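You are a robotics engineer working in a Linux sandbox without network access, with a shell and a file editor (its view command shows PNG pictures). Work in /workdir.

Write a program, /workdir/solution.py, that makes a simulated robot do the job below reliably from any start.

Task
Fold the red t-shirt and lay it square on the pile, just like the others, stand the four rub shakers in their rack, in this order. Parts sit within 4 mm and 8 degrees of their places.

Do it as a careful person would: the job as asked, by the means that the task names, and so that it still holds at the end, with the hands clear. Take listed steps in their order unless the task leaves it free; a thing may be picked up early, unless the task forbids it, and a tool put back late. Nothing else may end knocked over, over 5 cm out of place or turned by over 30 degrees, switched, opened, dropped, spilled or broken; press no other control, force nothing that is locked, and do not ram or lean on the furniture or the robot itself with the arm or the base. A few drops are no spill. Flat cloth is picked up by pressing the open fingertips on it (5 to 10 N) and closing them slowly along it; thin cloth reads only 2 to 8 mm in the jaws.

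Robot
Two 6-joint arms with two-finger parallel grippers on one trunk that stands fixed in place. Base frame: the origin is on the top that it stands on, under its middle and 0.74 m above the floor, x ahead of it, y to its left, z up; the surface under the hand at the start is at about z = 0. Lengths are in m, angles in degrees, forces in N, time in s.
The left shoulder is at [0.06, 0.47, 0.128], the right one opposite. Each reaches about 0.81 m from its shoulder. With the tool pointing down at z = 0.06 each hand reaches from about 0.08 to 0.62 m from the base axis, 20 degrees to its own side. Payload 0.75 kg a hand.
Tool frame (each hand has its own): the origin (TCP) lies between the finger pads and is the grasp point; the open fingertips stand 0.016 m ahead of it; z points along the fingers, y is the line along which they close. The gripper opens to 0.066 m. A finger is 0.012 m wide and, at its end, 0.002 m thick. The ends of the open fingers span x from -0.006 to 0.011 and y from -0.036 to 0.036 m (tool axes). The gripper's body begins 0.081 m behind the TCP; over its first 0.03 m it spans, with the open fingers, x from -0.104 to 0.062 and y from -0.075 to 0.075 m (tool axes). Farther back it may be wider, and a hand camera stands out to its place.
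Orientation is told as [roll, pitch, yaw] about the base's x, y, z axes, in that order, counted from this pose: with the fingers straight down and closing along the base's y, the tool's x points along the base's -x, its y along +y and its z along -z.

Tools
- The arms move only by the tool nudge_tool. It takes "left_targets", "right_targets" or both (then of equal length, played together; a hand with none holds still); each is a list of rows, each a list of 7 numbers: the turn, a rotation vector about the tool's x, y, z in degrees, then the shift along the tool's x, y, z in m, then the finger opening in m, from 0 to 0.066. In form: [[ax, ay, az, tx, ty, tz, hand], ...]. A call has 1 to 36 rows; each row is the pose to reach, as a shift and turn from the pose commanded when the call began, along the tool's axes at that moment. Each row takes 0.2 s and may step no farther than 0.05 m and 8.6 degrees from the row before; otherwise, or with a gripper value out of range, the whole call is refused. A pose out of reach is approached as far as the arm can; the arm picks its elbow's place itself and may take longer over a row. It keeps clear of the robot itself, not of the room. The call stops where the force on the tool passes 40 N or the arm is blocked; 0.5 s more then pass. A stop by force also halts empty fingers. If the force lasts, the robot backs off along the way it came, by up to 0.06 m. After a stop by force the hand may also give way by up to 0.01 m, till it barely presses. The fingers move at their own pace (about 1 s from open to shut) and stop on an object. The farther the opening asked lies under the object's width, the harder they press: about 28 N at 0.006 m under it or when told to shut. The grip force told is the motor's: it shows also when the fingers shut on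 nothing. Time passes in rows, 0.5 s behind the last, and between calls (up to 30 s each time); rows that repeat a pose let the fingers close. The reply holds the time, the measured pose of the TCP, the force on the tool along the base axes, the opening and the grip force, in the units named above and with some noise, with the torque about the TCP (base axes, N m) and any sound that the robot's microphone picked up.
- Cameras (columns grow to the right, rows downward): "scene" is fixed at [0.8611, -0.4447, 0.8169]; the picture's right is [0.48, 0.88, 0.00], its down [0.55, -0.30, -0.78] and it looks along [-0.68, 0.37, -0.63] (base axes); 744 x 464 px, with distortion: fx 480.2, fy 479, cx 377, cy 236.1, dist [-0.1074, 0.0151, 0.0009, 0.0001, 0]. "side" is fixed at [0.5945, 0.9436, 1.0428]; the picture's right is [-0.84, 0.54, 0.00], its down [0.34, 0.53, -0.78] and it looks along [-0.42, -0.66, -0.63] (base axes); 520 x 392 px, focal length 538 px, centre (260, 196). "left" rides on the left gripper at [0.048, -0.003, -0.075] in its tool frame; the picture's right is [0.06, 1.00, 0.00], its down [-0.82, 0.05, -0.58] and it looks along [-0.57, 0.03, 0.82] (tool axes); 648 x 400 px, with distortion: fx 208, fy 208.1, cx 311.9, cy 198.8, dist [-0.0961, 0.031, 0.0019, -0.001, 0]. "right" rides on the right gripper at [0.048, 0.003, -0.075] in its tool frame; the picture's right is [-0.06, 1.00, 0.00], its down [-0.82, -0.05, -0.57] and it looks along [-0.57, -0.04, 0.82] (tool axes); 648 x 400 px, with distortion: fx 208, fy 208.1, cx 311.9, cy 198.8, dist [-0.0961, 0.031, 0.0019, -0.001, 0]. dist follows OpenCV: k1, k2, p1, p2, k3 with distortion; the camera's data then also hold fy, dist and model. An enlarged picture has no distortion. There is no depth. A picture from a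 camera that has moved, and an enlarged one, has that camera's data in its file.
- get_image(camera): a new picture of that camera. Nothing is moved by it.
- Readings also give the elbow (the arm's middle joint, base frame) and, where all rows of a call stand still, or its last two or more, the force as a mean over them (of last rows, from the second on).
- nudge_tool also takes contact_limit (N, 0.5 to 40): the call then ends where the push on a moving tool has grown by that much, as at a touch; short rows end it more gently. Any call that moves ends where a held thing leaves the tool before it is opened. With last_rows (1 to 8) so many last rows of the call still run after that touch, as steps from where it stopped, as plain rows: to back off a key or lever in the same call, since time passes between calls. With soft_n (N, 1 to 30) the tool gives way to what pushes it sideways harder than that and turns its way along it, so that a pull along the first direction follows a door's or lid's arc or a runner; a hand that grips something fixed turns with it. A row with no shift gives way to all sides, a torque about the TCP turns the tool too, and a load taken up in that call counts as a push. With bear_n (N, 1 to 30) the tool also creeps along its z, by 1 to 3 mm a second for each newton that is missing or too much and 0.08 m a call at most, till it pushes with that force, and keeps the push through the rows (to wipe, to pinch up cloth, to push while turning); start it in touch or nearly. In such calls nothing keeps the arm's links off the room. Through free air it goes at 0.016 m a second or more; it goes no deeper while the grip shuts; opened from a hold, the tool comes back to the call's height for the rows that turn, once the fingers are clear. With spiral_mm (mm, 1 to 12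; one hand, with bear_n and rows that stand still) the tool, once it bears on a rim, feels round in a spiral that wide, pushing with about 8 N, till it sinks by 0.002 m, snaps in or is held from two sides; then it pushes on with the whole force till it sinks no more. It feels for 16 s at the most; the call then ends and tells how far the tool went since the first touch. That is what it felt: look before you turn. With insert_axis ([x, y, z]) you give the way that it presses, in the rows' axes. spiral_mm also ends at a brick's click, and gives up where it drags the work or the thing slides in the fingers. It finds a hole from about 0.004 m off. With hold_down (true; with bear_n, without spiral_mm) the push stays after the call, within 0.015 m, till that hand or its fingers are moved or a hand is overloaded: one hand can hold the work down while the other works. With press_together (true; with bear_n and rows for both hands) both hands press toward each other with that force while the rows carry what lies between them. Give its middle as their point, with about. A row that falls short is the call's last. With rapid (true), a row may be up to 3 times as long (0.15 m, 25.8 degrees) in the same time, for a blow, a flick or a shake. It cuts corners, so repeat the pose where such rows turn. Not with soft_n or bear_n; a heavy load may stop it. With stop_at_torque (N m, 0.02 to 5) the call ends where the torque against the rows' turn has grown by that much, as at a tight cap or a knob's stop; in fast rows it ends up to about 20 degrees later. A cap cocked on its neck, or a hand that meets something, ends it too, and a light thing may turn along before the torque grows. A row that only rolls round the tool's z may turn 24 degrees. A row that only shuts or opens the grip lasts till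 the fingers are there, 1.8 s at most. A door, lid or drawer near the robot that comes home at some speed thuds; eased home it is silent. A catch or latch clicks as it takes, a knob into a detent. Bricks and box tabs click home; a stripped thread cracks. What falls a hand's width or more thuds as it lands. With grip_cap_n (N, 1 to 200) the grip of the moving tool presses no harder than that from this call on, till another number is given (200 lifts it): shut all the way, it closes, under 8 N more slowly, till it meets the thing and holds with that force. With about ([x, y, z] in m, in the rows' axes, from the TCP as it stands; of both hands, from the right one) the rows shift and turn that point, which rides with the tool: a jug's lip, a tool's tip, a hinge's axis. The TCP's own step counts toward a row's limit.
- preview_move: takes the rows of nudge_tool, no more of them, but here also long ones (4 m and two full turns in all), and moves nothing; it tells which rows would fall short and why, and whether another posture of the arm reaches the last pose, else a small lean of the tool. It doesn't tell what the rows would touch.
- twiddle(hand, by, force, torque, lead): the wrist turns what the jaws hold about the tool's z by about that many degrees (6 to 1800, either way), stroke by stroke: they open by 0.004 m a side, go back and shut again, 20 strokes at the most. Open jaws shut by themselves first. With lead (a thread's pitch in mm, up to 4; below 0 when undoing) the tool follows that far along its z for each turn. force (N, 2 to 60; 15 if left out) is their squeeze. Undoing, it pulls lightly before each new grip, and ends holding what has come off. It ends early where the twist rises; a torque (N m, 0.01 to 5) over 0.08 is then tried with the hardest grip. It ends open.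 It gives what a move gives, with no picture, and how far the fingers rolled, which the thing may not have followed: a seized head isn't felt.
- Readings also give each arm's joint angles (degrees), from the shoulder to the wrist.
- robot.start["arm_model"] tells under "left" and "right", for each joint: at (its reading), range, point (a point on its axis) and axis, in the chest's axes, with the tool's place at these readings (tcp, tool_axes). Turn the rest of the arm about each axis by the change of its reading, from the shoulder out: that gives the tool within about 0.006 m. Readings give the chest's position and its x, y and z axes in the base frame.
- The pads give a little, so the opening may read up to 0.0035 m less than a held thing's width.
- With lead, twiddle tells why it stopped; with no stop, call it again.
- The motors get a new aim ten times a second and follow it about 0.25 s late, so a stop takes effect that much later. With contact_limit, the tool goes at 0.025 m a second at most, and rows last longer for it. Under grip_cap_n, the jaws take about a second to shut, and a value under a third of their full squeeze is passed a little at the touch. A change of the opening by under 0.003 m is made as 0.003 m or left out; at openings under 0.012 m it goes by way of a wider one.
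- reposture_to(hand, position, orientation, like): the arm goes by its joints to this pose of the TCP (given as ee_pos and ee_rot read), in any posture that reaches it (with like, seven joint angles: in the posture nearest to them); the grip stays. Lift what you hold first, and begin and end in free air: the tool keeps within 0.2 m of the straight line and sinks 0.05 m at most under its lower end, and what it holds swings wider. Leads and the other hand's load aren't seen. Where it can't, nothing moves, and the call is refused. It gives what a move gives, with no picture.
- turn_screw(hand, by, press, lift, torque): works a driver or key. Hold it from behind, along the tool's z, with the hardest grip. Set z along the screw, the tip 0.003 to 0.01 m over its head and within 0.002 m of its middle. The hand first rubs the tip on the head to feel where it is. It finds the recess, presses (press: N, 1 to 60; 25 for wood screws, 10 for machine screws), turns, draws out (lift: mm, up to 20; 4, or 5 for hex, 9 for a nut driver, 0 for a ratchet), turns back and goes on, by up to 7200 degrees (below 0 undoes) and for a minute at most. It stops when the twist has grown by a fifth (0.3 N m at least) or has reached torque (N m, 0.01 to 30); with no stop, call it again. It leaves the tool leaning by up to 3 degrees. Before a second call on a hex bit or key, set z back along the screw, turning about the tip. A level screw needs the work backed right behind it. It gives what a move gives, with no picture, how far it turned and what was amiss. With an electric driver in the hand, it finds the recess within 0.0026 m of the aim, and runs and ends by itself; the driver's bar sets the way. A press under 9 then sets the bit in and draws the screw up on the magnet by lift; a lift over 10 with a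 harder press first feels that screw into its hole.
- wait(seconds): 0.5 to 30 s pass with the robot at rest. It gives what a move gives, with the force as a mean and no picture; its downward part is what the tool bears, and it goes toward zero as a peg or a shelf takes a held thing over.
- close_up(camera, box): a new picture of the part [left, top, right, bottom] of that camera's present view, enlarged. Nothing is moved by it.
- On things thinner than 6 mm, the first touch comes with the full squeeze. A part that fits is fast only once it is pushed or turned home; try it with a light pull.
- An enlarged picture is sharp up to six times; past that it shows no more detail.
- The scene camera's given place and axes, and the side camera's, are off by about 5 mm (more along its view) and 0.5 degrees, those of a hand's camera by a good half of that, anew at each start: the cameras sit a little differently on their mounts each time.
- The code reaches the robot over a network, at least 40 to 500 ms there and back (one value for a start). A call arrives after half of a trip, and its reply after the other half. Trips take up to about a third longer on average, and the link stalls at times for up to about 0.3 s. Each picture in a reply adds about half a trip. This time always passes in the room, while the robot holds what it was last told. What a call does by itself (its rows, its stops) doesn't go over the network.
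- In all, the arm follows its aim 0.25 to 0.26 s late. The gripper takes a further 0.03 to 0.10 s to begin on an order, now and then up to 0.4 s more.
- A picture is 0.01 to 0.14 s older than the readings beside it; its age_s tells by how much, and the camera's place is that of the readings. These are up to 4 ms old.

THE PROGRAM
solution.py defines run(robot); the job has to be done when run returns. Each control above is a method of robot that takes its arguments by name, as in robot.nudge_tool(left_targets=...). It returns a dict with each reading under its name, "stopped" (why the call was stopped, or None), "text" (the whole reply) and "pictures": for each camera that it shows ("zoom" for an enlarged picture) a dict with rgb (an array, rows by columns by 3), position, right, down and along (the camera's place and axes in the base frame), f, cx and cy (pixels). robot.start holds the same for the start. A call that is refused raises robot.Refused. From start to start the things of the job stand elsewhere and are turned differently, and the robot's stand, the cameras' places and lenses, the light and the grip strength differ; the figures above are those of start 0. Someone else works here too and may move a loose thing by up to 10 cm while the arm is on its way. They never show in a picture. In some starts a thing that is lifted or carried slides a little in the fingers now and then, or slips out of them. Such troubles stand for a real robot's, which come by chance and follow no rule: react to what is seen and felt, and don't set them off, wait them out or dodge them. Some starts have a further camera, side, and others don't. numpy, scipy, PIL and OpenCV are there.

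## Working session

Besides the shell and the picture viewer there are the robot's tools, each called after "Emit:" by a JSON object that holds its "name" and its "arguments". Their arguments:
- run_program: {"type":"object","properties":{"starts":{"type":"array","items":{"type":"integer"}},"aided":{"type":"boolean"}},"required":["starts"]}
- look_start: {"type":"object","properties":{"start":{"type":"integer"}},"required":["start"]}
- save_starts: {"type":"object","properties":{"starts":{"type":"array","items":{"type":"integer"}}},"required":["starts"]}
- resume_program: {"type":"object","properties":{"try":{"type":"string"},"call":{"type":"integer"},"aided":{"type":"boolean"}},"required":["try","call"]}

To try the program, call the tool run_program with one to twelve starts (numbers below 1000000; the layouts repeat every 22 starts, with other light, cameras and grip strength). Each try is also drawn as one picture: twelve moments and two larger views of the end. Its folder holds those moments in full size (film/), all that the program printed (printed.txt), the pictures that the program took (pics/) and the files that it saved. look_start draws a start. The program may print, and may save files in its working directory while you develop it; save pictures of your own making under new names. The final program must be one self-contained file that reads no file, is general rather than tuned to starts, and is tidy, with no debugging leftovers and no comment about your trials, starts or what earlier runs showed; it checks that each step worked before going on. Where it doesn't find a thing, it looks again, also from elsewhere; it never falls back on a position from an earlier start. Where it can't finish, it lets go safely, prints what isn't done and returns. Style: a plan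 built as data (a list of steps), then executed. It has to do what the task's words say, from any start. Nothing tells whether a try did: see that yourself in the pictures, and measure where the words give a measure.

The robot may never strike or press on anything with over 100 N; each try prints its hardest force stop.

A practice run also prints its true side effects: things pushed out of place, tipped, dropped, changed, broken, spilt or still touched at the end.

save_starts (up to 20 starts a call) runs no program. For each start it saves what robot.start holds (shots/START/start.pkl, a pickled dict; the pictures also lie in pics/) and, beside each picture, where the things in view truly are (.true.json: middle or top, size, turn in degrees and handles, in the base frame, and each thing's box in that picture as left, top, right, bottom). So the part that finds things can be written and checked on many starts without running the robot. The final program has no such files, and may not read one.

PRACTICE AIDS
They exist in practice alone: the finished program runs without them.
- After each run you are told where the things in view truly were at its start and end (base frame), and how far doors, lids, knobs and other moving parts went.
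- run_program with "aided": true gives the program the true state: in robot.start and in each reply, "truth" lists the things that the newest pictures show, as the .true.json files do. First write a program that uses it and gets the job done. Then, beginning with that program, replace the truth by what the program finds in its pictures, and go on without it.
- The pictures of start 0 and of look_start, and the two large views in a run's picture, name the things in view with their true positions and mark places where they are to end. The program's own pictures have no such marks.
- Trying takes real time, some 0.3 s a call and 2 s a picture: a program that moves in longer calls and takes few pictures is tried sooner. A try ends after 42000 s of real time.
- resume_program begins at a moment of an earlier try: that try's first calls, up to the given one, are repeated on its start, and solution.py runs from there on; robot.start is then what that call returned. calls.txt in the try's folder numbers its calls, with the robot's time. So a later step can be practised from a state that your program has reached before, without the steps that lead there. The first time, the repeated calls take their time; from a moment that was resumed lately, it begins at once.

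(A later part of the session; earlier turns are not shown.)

```bash
cd /workdir; ls; ls dev | head -100
```

```text
__pycache__
dev
pics
runs
shots
solution.py
start0
D.py
L.py
a_geom.py
b_arm.py
c_view.py
cal.py
cs.py
d_cal.py
des.py
e1.py
e2.py
e3.py
e_cloth.py
ed.py
f_find.py
fake.py
fit.pkl
fr.py
g_shake.py
h_shirt.py
half.py
i_plan.py
lay.py
lib0.py
mk
mkf
mkr
mm.py
ms.py
neat.py
old
ov.py
reg.py
reg2.py
reg3.py
sag.py
sh.py
sheet.py
stages.py
t1.py
t10.py
t11.py
t12.py
t13.py
t14.py
t15.py
t16.py
t17.py
t18.py
t19.py
t2.py
t20.py
t21.py
t22.py
t23.py
t24.py
t25.py
t26.py
t27.py
t28.py
t29.py
t3.py
t30.py
t31.py
t32.py
t33.py
t34.py
t35.py
t36.npy
t36.py
t37.py
t38.py
t39.py
t4.py
t40.py
t41.py
t42.npy
t42.py
t43.py
t5.py
t6.py
t7.py
t8.py
t9.py
u.py
v16
v17
v22
v24
v27
v28
widths.py
x1.py
x10.py
x11.py
x2.py
x3.py
x4.py
x5.py
x6.py
```

```bash
cd /workdir/dev; cat e_cloth.py; cat t42.py
```

```text
# ---------------------------------------------------------------- handling cloth

def look_from_both_sides(rig, frame, u, v, distance, yaw, lean, toward):
    """A picture from each hand, each from its own side of a frame; the right one's place is mirrored."""
    rig.travel({hand: rig.arms[hand].viewpoint(
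        frame.point(u, side * v), distance, pointing_down(frame.yaw + side * yaw, lean, frame.yaw + side * toward))
        for hand, side in SIDE.items()}, grip=WIDE_OPEN)
    return [rig.look(hand) for hand in HANDS]


def cloth_outline(views, middle, height, **options):
    """Outline, in a level plane, of the piece of cloth round a frame's origin."""
    points = []
    for view in views:
        rays = cloth_rays(view, middle.world(rectangle(0.09, 0.09), height), **options)
        seen, depth = view.on_plane(rays, height)
        points.append(seen[depth < 0.7, :2])
    if sum(map(len, points)) < 60:
        raise Mishap("the cloth is not where it was")
    return np.vstack(points)


def track(frame, points, corners, trusted, slack):
    """Move a frame so that the trusted part of a polygon in it meets the outline points, give or take a slack."""
    for reach in (*np.geomspace(0.035, slack, 7), slack):
        local = frame.local(points)
        local = local[trusted(local)]
        distance, normals = to_outline(local, corners)
        slopes = np.c_[normals, local[:, 0] * normals[:, 1] - local[:, 1] * normals[:, 0]]
        weighted = slopes / (1 + (distance[:, None] / reach) ** 2) ** 2
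        u, v, yaw = np.linalg.solve(weighted.T @ slopes + np.diag([0.5, 0.5, 0.02]), weighted.T @ distance)
        frame = Frame(frame.point(u, v), frame.yaw + np.degrees(yaw))
    return frame


def edge(points, axis, near, band, reach=0.05):
    """Where an outline that runs across an axis lies on it, within a band of the other axis."""
    chosen = (abs(points[:, axis] - near) < reach) & (points[:, 1 - axis] > band[0]) & (points[:, 1 - axis] < band[1])
    return float(np.median(points[chosen, axis])) if chosen.sum() > 2 else near


def flame_in(views, frame, height):
    """Where in a frame the flame of a shirt's print shows; None if it doesn't."""
    grid = np.stack(np.meshgrid(*[np.arange(-0.1, 0.1, 0.003)] * 2), -1)
    seen = sum(np.nan_to_num(view.sample(view.yellow(), frame.world(grid, height))) for view in views) > 0.5
    return grid[seen].mean(0) if seen.sum() > 30 else None


def approach_cloth(rig, targets, opening):
    """Bring hands over cloth, and make sure that nobody has moved any of it meanwhile."""
    before = rig.look("scene")
    rig.travel(targets, grip=opening)
    after = rig.look("scene")
    changed = (before.red() & after.bare_table()) | (before.bare_table() & after.red())
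    if cv2.erode(changed.astype(np.uint8), np.ones((3, 3))).sum() > 0.03 * before.red().sum() + 20:
        raise Mishap("the shirt or the pile has been moved")


def holds_cloth(rig, hand):
    return rig.opening(hand) > 0.0008


def pinch(rig, targets, opening):
    """Press the open fingertips on the cloth, close them and lift it a little.
    True if every hand has hold of it; otherwise all let go again."""
    hands = list(targets)
    above = {hand: shifted(target, 0.012 * Z) for hand, target in targets.items()}
    approach_cloth(rig, above, opening)
    rig.settle(above)
    rig.follow({hand: [target] for hand, target in targets.items()}, step=0.006)
    bearing_down = dict(bear_n=7, insert_axis=(-targets[hands[0]][2, :3]).tolist())
    rig.set_grip(hands, [opening] * 4, **bearing_down)
    rig.set_grip(hands, [opening * 0.66, opening * 0.33, 0], **bearing_down)
    rig.follow({hand: [shifted(rig.where(hand), 0.018 * Z)] for hand in hands}, step=0.01)
    if all(holds_cloth(rig, hand) for hand in hands):
        return True
    release_cloth(rig, {hand: rig.where(hand) for hand in hands}, np.zeros(3))
    return False


def carry_cloth(rig, paths, onward):
    """Take pinched cloth along paths and let go. If a hand loses it, it is laid back where it came from."""
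    paths = {hand: [rig.where(hand), *path] for hand, path in paths.items()}
    rig.follow({hand: path[1:] for hand, path in paths.items()}, step=0.018)
    hand, path = next(iter(paths.items()))
    reached = int(np.argmin([np.linalg.norm((rig.where(hand) - place)[:3, 3]) for place in path]))
    if reached == len(path) - 1 and all(holds_cloth(rig, hand) for hand in paths):
        release_cloth(rig, {hand: path[-1] for hand, path in paths.items()}, onward)
        return
    rig.follow({hand: path[max(reached - 1, 0)::-1] for hand, path in paths.items()}, step=0.018)
    release_cloth(rig, {hand: path[0] for hand, path in paths.items()}, -onward)
    raise Mishap("the cloth has slipped from the fingers")


def release_cloth(rig, places, onward):
    """Open the fingers and draw them off the cloth."""
    rig.set_grip(list(places), [0.03])
    rig.follow({hand: [rig.arms[hand].upright(tip_of(place) + 0.015 * onward + rise * Z, place[:3, :3])
                       for rise in (0.0, 0.06)] for hand, place in places.items()}, step=0.02)


def steer(rig, hand, frames, height, press):
    """Press the open fingertips on the middle of a flat thing and slide it through a list of frames."""
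    arm = rig.arms[hand]
    spins = [frame.yaw - arm.outward(frame.origin) for frame in frames]
    offset = (max(spins) + min(spins)) / 2
    path = [arm.upright(frame.point(0, 0, height), pointing_down(frame.yaw - offset)) for frame in frames]
    rig.make_room_for(hand)
    approach_cloth(rig, {hand: shifted(path[0], 0.03 * Z)}, WIDE_OPEN)
    rig.follow({hand: [shifted(path[0], 0.006 * Z)]}, step=0.01)
    bearing_down = dict(bear_n=press, insert_axis=(-arm.read[2, :3]).tolist())
    rig.set_grip([hand], [WIDE_OPEN] * 3, **bearing_down)
    rise = tip_of(rig.where(hand))[2] - height
    rig.follow({hand: [shifted(place, rise * Z) for place in path[1:]]}, step=0.012, **bearing_down)
    rig.follow({hand: [shifted(rig.where(hand), 0.05 * Z)]})
from stages import *
SL={'024':'52:402,308,100 53:400,423,93 55:385,402,99 56:391,305,99 57:404,369,97 58:419,284,94 59:404,425,100 60:379,329,103 61:422,301,93 63:418,435,89',
'029':'76:368,270,102 77:394,400,97 78:398,292,97 79:415,369,99 80:427,286,89 81:416,415,99 82:395,335,101 83:419,298,92 84:332,272,99 86:303,308,98 92:360,403,81',
'027':'65:364,294,95 66:346,305,86 67:395,426,96 68:410,358,94 70:391,378,76 71:399,385,103 72:401,410,95 73:405,314,98 74:391,316,96 75:398,435,98'}
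def carve(V,mid,h,k=5,**o):
    out=[]
    for v in V:
        s,d=v.on_plane(cloth_rays(v,mid.world(rectangle(.09,.09),h),**o),h); keep=d<.7
        for w in V:
            if w is not v and len(s): keep&=~(w.sample(cv2.erode(w.table().astype(np.uint8),np.ones((k,k))),s[None])[0]>.5)
        out.append(s[keep,:2])
    return np.vstack(out)
def bar(Q,m):
    S=Frame(m,0)
    for _ in range(3): S=track(S,Q,PACKAGE,lambda l:(abs(l)<.13).all(1),.008)
    P=S.local(Q); fold=edge(P,0,.095,(-.06,.06),.03); l,r=(edge(P,1,s*.09,(fold-.05,fold-.015)) for s in(1,-1))
    return S,S.point(fold-.018,(l+r)/2),l-r,P
if __name__=='__main__':
  old={int(r[0]):r for r in np.load('t36.npy')}; R=[]
  for run in SL:
    for a in SL[run].split():
        n=a.split(':')[0]; rig,fs=setup(run,n); a,b,m=looks(rig,fs)[-1]; D=pickle.load(open(f'/workdir/runs/{run}_start{n}/lay.pkl','rb')); F=Frame(*D['F'])
        V=[View(loadpic(f),rig.arms[cam(f)]) for f in (a,b)]; hid=[F.world(s*PILE_OUTLINE,z) for s in(.6,1.1) for z in(0,PILE_HEIGHT)]
        S0,c0,w0,_=bar(cloth_outline(V,WAITING_PLACE,.01,hidden=hid),m); S1,c1,w1,P=bar(carve(V,WAITING_PLACE,.01,hidden=hid),m)
        # pile from the same two views: near edges
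        e=[]
        for v,side in zip(V,(1,-1)):
            s,d=v.on_plane(cloth_rays(v,F.world(rectangle(.09,.09),.05),ground=lambda v:~v.cloth()),.03); q=F.local(s); e.append(edge(q,1,side*.09,(-.05,.07),.03))
        r=old[int(n)]; row=[int(n),*(S1.local(c1)-S1.local(c0))*1000,S1.local(S1.origin)[1]*1000-S1.local(c0)[1]*1000,S1.yaw-S0.yaw,w0*1000,w1*1000,sum(e)*500,(e[0]-e[1])*1000,r[11],r[12],r[19],r[20],r[2],r[1]]; R.append(row)
        print(' '.join('%5.0f'%x for x in row),flush=True)
  R=np.array(R); np.save('t42.npy',R); print('n du dv dv_frame dyaw w0 w1 pile_dv pile_w | laid c,f | end c,f | dyaw dv'); print(R.mean(0).round(1)); print(R.std(0).round(1))
```

```bash
cd /workdir/dev; cat h_shirt.py i_plan.py
```

```text
# ---------------------------------------------------------------- moving the pile

# Both hands reach the pile here, and the folded shirt waits just in front of it.
MEETING_PLACE = Frame(np.array([0.405, 0.04, 0.0]), 0.0)
WAITING_PLACE = Frame(MEETING_PLACE.point(-0.228, 0), 0.0)
PUSH_LEANS = sorted(range(8, 47, 2), key=lambda lean: abs(lean - 20))
PUSH_SLANT = 14                                # the pile is turned this far at most to steer it
PUSH_HEIGHT = 0.007                            # the fingertips meet the lowest shirt, which carries the others
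PACKAGE = rectangle(0.19, 0.18)                # outline of a folded shirt: u runs from its collar to its fold


def route(start):
    """Frames that take the pile to the meeting place, round the corner of the waiting shirt."""
    aside = start.origin[1] - MEETING_PLACE.origin[1]
    corner = Frame(MEETING_PLACE.point(0, aside - 0.03 * np.sign(aside)), 0.6 * start.yaw)
    stops = [start, corner, MEETING_PLACE] if abs(aside) > 0.12 else [start, MEETING_PLACE]
    return [start] + [first.toward(second, share) for first, second in zip(stops, stops[1:]) for share in (0.5, 1)]


def pushed_way(start, goal, side):
    """Frames through which a push toward one of its sides takes the pile as near to a goal as it can.
    The pile goes square to the fingers and turns slowly with them, in good time to end about like the goal."""
    frames = [start]
    while (ahead := frames[-1].local(goal.origin) @ heading(side)[:2]) > 0.005:
        last, slack = frames[-1], PUSH_SLANT + 80 * ahead
        aimed = np.clip(last.yaw + wrap(bearing(last.local(goal.origin)) - side), -PUSH_SLANT, PUSH_SLANT)
        yaw = np.clip(np.clip(aimed, goal.yaw - slack, goal.yaw + slack), last.yaw - 1, last.yaw + 1)
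        frames.append(Frame(last.origin + 0.01 * heading(yaw + side), yaw))
    return frames


def pushing_poses(arm, frames, side, obstacles):
    """Poses of the open fingertips: first raised and with a gap, then low against the pile in each frame in reach."""
    depth = abs(PILE_OUTLINE.max(0) @ heading(side)[:2])
    reverse = 180 * (abs(wrap(frames[0].yaw + side - arm.outward(frames[0].origin))) > 110)
    poses = []
    for frame, room in zip([frames[0], *frames], [0.04] + [0.0] * len(frames)):
        toward = frame.yaw + side
        tip = at_height(frame.origin - (depth + room) * heading(toward), PUSH_HEIGHT + room / 4)
        leaning = (tip_pose(tip, pointing_down(toward + reverse, lean, toward)) for lean in PUSH_LEANS)
        target = next(filter(arm.reaches, leaning), None)
        if target is None or clearance(target, obstacles) < 0.005:
            break
        poses.append(target)
    return poses


class PileWork:
    """Brings the pile within reach of both hands, and back to where it was."""

    def __init__(self, rig, table):
        self.rig, self.table = rig, table
        self.home = None             # set once the pile has been taken from its place
        self.height = PILE_HEIGHT    # of its top

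    def look(self):
        rig, pile = self.rig, self.table.pile
        hand = rig.nearer_hand(pile.origin)
        rig.make_room_for(hand)
        rig.travel({hand: rig.arms[hand].viewpoint(pile.point(-0.02, 0, self.height), 0.36, pointing_down(pile.yaw))},
                   grip=WIDE_OPEN)
        return rig.look(hand)

    def outline(self, view, height):
        return cloth_outline([view], self.table.pile, height, ground=lambda view: ~view.cloth())

    def measure(self):
        """Find the pile's frame from straight above it."""
        for _ in range(3):
            before, points = self.table.pile, self.outline(self.look(), self.height - 0.01)
            pile = track(before, points, PACKAGE, lambda local: (abs(local) < 0.15).all(1), 0.015)
            points = pile.local(points)
            if np.mean(abs(to_outline(points[(abs(points) < 0.15).all(1)], PACKAGE)[0]) < 0.015) < 0.6:
                raise Mishap("the pile is not where it was")
            self.table.pile = pile
            if gap(pile.origin, before.origin) < 0.025:
                return

    def look_again(self):
        self.rig.let_go()
        views = [self.look()] + [self.rig.look(camera) for camera in self.rig.fixed_cameras]
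        near, on_shirt = around(self.table.pile.origin, 0.25), around(WAITING_PLACE.origin, 0.1)
        self.table.pile = spot(views, View.cloth, PILE_OUTLINE, self.height - 0.01,
                               lambda points: near(points) & ~on_shirt(points)) or self.table.pile
        self.measure()

    def is_fetched(self):
        self.measure()
        return self.table.pile.is_near(MEETING_PLACE, 0.02, 7)

    def fetch(self):
        pile = self.table.pile
        steer(self.rig, self.rig.nearer_hand(pile.origin), route(pile), self.height, 7)
        self.home, self.table.pile = self.home or pile, MEETING_PLACE

    def is_home(self):
        self.measure()
        return not self.home or self.table.pile.is_near(self.home, 0.028, 23)

    def push_back(self):
        """Make the push that brings the pile nearest to its place. A push from the side leaves the shirt
        alone; only where no hand gets behind the pile is it slid by its top."""
        rig, pile, pushes = self.rig, self.table.pile, []
        for hand, side in product(HANDS, (0, 90, 180, 270)):
            frames = pushed_way(pile, self.home, side)
            poses = pushing_poses(rig.arms[hand], frames, side, self.table.obstacles(but=pile))
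            if len(poses) > 2:
                pushes.append((hand, poses, frames[len(poses) - 2]))
        if pushes:
            self._push(*min(pushes, key=lambda push: gap(push[2].origin, self.home.origin)))
        else:
            steer(rig, rig.nearer_hand(pile.origin), [pile, self.home], self.height, 16)
            self.table.pile = self.home

    def _push(self, hand, poses, end):
        rig = self.rig
        rig.make_room_for(hand)
        approach_cloth(rig, {hand: rig.arms[hand].upright(tip_of(poses[0]) + 0.11 * Z, poses[0][:3, :3])}, WIDE_OPEN)
        rig.follow({hand: poses}, step=0.015)
        rig.follow({hand: [shifted(rig.where(hand), 0.8 * (poses[0] - poses[1])[:3, 3] + 0.01 * Z)]}, step=0.015)
        self.table.pile = end


# ---------------------------------------------------------------- folding the shirt

# Left hand's views of the flat shirt (the right's are mirrored): u, v, distance, yaw, lean, toward.
CALIBRATION_VIEWS = (
    (0.35, 0.00, 0.36, -120, 35, -80), (0.35, 0.16, 0.36, -60, 35, -140), (0.06, 0.11, 0.41, 0, 35, -90),
    (0.09, 0.00, 0.35, 0, 20, -60), (0.21, 0.14, 0.33, 10, 25, 10), (0.33, 0.08, 0.30, 30, 35, -160))
HEM = PATTERN[:, 0].max()
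STATIONS = (0.04, 0.12, 0.2, 0.28, 0.36)       # where along the shirt its width is measured
# Ways of the fingertips from a pinch to where the cloth is laid: u, v toward the hand's own side, and height.
SLEEVE_WAY = ((0.121, 0.205, 0.004), (0.109, 0.153, 0.063), (0.101, 0.102, 0.113), (0.104, 0.042, 0.06),
              (0.116, 0.001, 0.022))
HEM_CORNER_WAY = ((0.368, 0.052, 0.045), (0.376, 0.015, 0.018))
# Way of the shoulders to the hem: share of it, and height. It stays low, so that the sleeves don't swing out.
SHOULDER_WAY = ((0.22, 0.088), (0.5, 0.118), (0.78, 0.088), (1.0, 0.028))
# Way of the fold up onto the pile: u in the pile's frame, and height.
CLIMB = ((-0.14, 0.1), (-0.12, 0.17), (-0.085, 0.19), (-0.03, 0.195), (0.02, 0.17), (0.053, 0.125), (0.074, 0.082))
SHOULDER_PINCH = 0.022     # u at which the shoulders are pinched
SHOULDER_INSET = 0.016     # of that pinch from the folded sides
SHORT_OF_HEM = 0.011       # where the fingers let the shoulders go


def fold_line(u):
    """How far from the shirt's middle its sides are folded: less at the hem, which the shoulders are to cover."""
    return np.interp(u, (0.1, HEM), (0.092, 0.078))


def leaning_inward(frame, hand):
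    """Tool rotation that closes along a frame's u and leaves room for the other hand."""
    inward = frame.yaw - 90.0 * SIDE[hand]
    return pointing_down(inward, 28, inward)


class ShirtWork:
    """Folds the shirt's sides in and its collar over its hem, turns it round and draws it onto the pile."""

    def __init__(self, rig, table, pile_work):
        self.rig, self.table, self.pile_work = rig, table, pile_work
        self.frame = None            # of the open shirt at its neck; once halved, of its middle
        self.shape = PATTERN         # its outline in that frame
        self.points = None           # that outline as last seen
        self.halved = self.laid = False
        self.misses = 0              # pinches in a row that got no hold
        self.faults = []

    def is_found(self):
        return self.frame is not None

    def find(self):
        """Find the shirt, and use its known outline to measure the errors of both arms."""
        rig = self.rig
        views = [rig.look(camera) for camera in (*rig.fixed_cameras, *HANDS)]
        frame = spot(views, View.red, PATTERN, CLOTH_HEIGHT)
        frame = frame or spot(views + look_round(rig, SURVEY_VIEWS + FURTHER_VIEWS), View.red, PATTERN, CLOTH_HEIGHT)
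        if not frame:
            raise Mishap("the shirt cannot be found")
        views = [view for station in CALIBRATION_VIEWS for view in look_from_both_sides(rig, frame, *station)]
        frame, fits = calibrate(list(rig.arms.values()), views, frame)
        if min(fits) < 0.7:
            for arm in rig.arms.values():
                arm.error = np.zeros_like(arm.error)
            raise Mishap("the pictures do not agree on the shirt's outline")
        self.frame = frame

    def in_the_way(self, point, margin):
        """Whether the shirt, the pile or the hands that move them sweep a point."""
        shirt = self.frame
        patches = [(Frame(shirt.point(0.19, 0), shirt.yaw), 0.31, 0.235),
                   (Frame(shirt.point(0.12, 0), shirt.yaw), 0.13, 0.315), (WAITING_PLACE, 0.15, 0.225)]
        patches += [(frame, 0.145, 0.135) for frame in route(self.table.pile)]
        return any((abs(frame.local(point)) < [length + margin, width + margin]).all()
                   for frame, length, width in patches)

    def _middle(self):
        """Frame of the shirt's middle, pointing away from the robot."""
        return Frame(self.frame.point(0 if self.halved else 0.19, 0), (self.frame.yaw + 90) % 180 - 90)

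    def _look(self):
        return look_from_both_sides(self.rig, self._middle(), 0, 0, 0.42, -90, 25, -90)

    def _outline(self, views, height):
        pile = [self.table.pile.world(share * PILE_OUTLINE, z) for share in (0.6, 1.1) for z in (0, PILE_HEIGHT)]
        return cloth_outline(views, self._middle(), height, hidden=pile)

    def look_again(self):
        self.pile_work.look_again()
        if not self.laid:
            views = self._look() + [self.rig.look(camera) for camera in self.rig.fixed_cameras]
            on_pile = around(self.table.pile.origin, 0.12)
            self.frame = spot(views, View.cloth, self.shape, 0.01, lambda points: ~on_pile(points),
                              self.frame.yaw) or self.frame

    def _measure_open(self, changed_side=0):
        points = self._outline(self._look(), 0.005)
        self.frame = track(self.frame, points, self.shape, lambda local: (local[:, 1] * changed_side < 0.06)
                           & (abs(local[:, 1]) < 0.27) & (local[:, 0] < 0.45), 0.002)
        self.points = self.frame.local(points)

    def _measure_halved(self):
        """Set the frame on the halved shirt's middle and square with its fold and sides."""
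        views = self._look()
        points = self._outline(views, 0.01)
        for _ in range(2):
            self.frame = track(self.frame, points, PACKAGE, lambda local: (abs(local) < 0.13).all(1), 0.008)
        self.points = self.frame.local(points)
        if flame_in(views, self.frame, 0.025) is None or np.mean((abs(self.points) < 0.13).all(1)) < 0.85:
            raise Mishap("the shirt does not lie folded with its print on top")

    def _move_cloth(self, targets, opening, inward, paths, onward):
        """Pinch the cloth and take it along paths; False if the pinch gets no hold.
        After two misses it is made farther in and wider open."""
        deeper = 0.006 * np.clip(self.misses - 1, 0, 2)
        targets = {hand: shifted(target, deeper * inward[hand]) for hand, target in targets.items()}
        if not pinch(self.rig, targets, min(opening + deeper, WIDE_OPEN)):
            print("a pinch got no hold of the cloth; looking again")
            self.misses += 1
            return False
        self.misses = 0
        carry_cloth(self.rig, paths, onward)
        return True

    def _overhang(self, hand):
        """The point of the outline that lies farthest past the fold line on a hand's side, with v toward that side."""
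        points = self.points * [1, SIDE[hand]]
        points = points[points[:, 1] < np.where(points[:, 0] < 0.2, 0.26, 0.2)]
        return np.median(points[np.argsort(points[:, 1] - fold_line(points[:, 0]))[-3:]], 0)

    def side_is_in(self, hand):
        side = SIDE[hand]
        self._measure_open(side)
        u_out, v_out = self._overhang(hand)
        if v_out < 0.2:
            widths = [edge(self.points, 1, side * 0.1, (u - 0.015, u + 0.015), 0.06) for u in STATIONS]
            own = np.vstack([HALF_PATTERN[:7] * [1, side],
                             np.c_[(0.008, *STATIONS, HEM), (widths[0], *widths, widths[-1])]])
            other = self.shape[self.shape[:, 1] * side < 0]
            self.shape = np.vstack([own, other] if side > 0 else [other, own[::-1]])
        return v_out < fold_line(u_out) + 0.028

    def fold_side(self, hand):
        """Lay the sleeve inward, or else the corner of the hem, or else whatever still sticks out."""
        u, v = self._overhang(hand)
        if v > 0.2:
            self._fold_over(hand, SLEEVE_WAY, 32)
        elif u > 0.27:
            self._fold_over(hand, ((u, v - 0.011, 0.004), (u + 0.01, 0.1, 0.045), *HEM_CORNER_WAY), 0)
        else:
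            line = fold_line(u)
            self._fold_over(hand, ((u, v - 0.011, 0.004), (u, line, v - line + 0.015), (u, 2 * line - v, 0.022)), 0)

    def _fold_over(self, hand, way, twist):
        """Pinch the cloth at the first point of a way and lay it at the last, twisting the hand meanwhile."""
        arm, side, shirt = self.rig.arms[hand], SIDE[hand], self.frame
        inward = heading(shirt.yaw - side * 90)
        tips = [shirt.point(u, side * v, height) for u, v, height in way]
        twists = np.interp([v for _, v, _ in way], [way[-1][1], way[0][1]], [twist, -twist])
        rotations = [pointing_down(shirt.yaw + side * angle) for angle in twists]
        self._move_cloth({hand: arm.level_jaws(tips[0], rotations[0])}, 0.03, {hand: inward},
                         {hand: list(map(arm.upright, tips[1:], rotations[1:]))}, inward)

    def is_halved(self):
        if self.halved:
            self._measure_halved()
        else:
            self._measure_open()
        return self.halved

    def fold_in_half(self):
        """Lay the shoulders on the hem, which brings the collar and the print on top."""
        shirt, points = self.frame, self.points
        u, end = SHOULDER_PINCH, edge(points, 0, HEM, (-0.03, 0.03)) - SHORT_OF_HEM
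        shoulders, hems = ({hand: edge(points, 1, side * fold_line(band[0]), band) for hand, side in SIDE.items()}
                           for band in ((0.015, 0.045), (0.3, 0.37)))
        drift = (sum(hems.values()) - sum(shoulders.values())) / 2
        targets, paths, inward = {}, {}, {}
        for hand, side in SIDE.items():
            arm, rotation = self.rig.arms[hand], leaning_inward(shirt, hand)
            v = shoulders[hand] - side * SHOULDER_INSET
            targets[hand] = arm.level_jaws(shirt.point(u, v, 0.012), rotation)
            paths[hand] = [arm.upright(shirt.point(u + share * (end - u), v + share * drift, height), rotation)
                           for share, height in SHOULDER_WAY]
            inward[hand] = heading(shirt.yaw - side * 30)
        if self._move_cloth(targets, 0.052, inward, paths, heading(shirt.yaw)):
            self.frame, self.shape, self.halved = Frame(shirt.point(HEM - 0.075, 0), shirt.yaw + 180), PACKAGE, True

    def is_turned(self):
        self._measure_halved()
        return self.frame.is_near(WAITING_PLACE, 0.02, 8)

    def turn_round(self):
        """Slide the halved shirt to its waiting place, turning its collar toward the robot."""
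        start, hand = self.frame, self.rig.nearer_hand(self.frame.origin)
        spin = wrap(WAITING_PLACE.yaw - start.yaw)
        if abs(spin) > 120:
            spin = -SIDE[hand] * (-SIDE[hand] * spin % 360)
        steer(self.rig, hand, [Frame(start.toward(WAITING_PLACE, share).origin,
                                     start.yaw + 1.06 * spin * np.clip((share - 0.1) / 0.7, 0, 1))
                               for share in np.linspace(0, 1, 11)], 0.014, 4)
        self.frame = WAITING_PLACE

    def is_laid(self):
        if not self.laid:
            self._measure_halved()
            return False
        pile, view = self.table.pile, self.pile_work.look()
        points = pile.local(self.pile_work.outline(view, PILE_TOP - 0.015))
        off = abs(abs(np.percentile(points, [1, 99], axis=0)) - PILE_OUTLINE.max(0)).max()
        if off > 0.06 or flame_in([view], pile, PILE_TOP) is None:
            raise Mishap("the shirt does not lie on the pile")
        if off > 0.025:
            self.faults.append(f"an edge of the shirt lies {off:.3f} m from the pile's")
        return True

    def lay_on_pile(self):
        """Draw the shirt onto the pile, unless one of them must first be brought back in line."""
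        if not self.table.pile.is_near(MEETING_PLACE, 0.035, 12):
            self.pile_work.fetch()
            self.pile_work.measure()
        elif not self.frame.is_near(WAITING_PLACE, 0.035, 15):
            self.turn_round()
        else:
            self._draw_onto_pile()

    def _draw_onto_pile(self):
        """Lift the fold with both hands, high enough not to drag the pile, and lay it on the pile's."""
        arms, shirt, pile = self.rig.arms, self.frame, self.table.pile
        fold = edge(self.points, 0, 0.095, (-0.06, 0.06), 0.03)
        left, right = (edge(self.points, 1, side * 0.09, (fold - 0.05, fold - 0.015)) for side in (1, -1))
        spread = min((left - right) / 2 - 0.02, 0.072)
        start = Frame(shirt.point(fold - 0.018, (left + right) / 2), shirt.yaw)
        bars = [Frame(pile.point(u, share * pile.local(start.origin)[1]), pile.yaw + share * wrap(shirt.yaw - pile.yaw))
                for (u, _), share in zip(CLIMB, (0.8, 0.3) + (0,) * len(CLIMB))]
        paths = {hand: [arms[hand].upright(bar.point(0, side * spread, height), leaning_inward(bar, hand))
                        for bar, (_, height) in zip(bars, CLIMB)] for hand, side in SIDE.items()}
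        targets = {hand: arms[hand].level_jaws(start.point(0, side * spread, 0.018), leaning_inward(start, hand))
                   for hand, side in SIDE.items()}
        if self._move_cloth(targets, 0.046, dict.fromkeys(HANDS, -heading(shirt.yaw)), paths, heading(pile.yaw)):
            self.laid, self.pile_work.height = True, PILE_TOP - 0.005


# ---------------------------------------------------------------- the plan

@dataclass
class Step:
    name: str
    is_done: Callable          # looks, and tells whether the step's aim is reached
    act: Callable              # works toward that aim
    look_again: Callable       # frees the hands and finds things anew after a mishap
    tries: int = 7


def execute(step):
    """Look and act in turn till the step is seen to be done; False if it never is."""
    upset = False
    for tries_left in range(step.tries, -1, -1):
        try:
            if upset:
                step.look_again()
            upset = False
            if step.is_done():
                return True
            if tries_left:
                step.act()
        except Mishap as mishap:
            print(f"{step.name}: {mishap}")
            upset = True
    return False


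def run(robot):
    rig = Rig(robot)
    table = Table(rig)
    pile = PileWork(rig, table)
    shirt = ShirtWork(rig, table, pile)
    shakers = ShakerWork(rig, table, shirt.in_the_way)
    put_pile_back = Step("push the pile back to its place", pile.is_home, pile.push_back, pile.look_again, 8)
    plan = [
        Step("find the shirt", shirt.is_found, shirt.find, rig.let_go, 3),
        Step("find the pile, the rack and the shakers", table.is_known, table.survey, rig.let_go, 3),
        Step("stand the shakers out of the way", shakers.are_clear, shakers.clear_one, shakers.look_again, 12),
        *(Step(f"fold the shirt's {hand} side in", partial(shirt.side_is_in, hand), partial(shirt.fold_side, hand),
               shirt.look_again) for hand in HANDS),
        Step("fold the shirt in half", shirt.is_halved, shirt.fold_in_half, shirt.look_again),
        Step("turn the shirt round", shirt.is_turned, shirt.turn_round, shirt.look_again),
        Step("slide the pile to the shirt", pile.is_fetched, pile.fetch, pile.look_again),
        Step("lay the shirt on the pile", shirt.is_laid, shirt.lay_on_pile, shirt.look_again),
        put_pile_back,
        Step("stand the shakers in the rack", shakers.are_racked, shakers.advance_one, shakers.look_again, 18),
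    ]
    while plan and execute(plan[0]):
        plan.pop(0)
    if pile.home and put_pile_back in plan[1:] and execute(put_pile_back):
        plan.remove(put_pile_back)
    try:
        rig.let_go()
    except Mishap as mishap:
        print(f"Not done: take the hands away ({mishap})")
    for line in [f"Not done: {step.name}" for step in plan] + [f"Not neat: {fault}" for fault in shirt.faults]:
        print(line)
```

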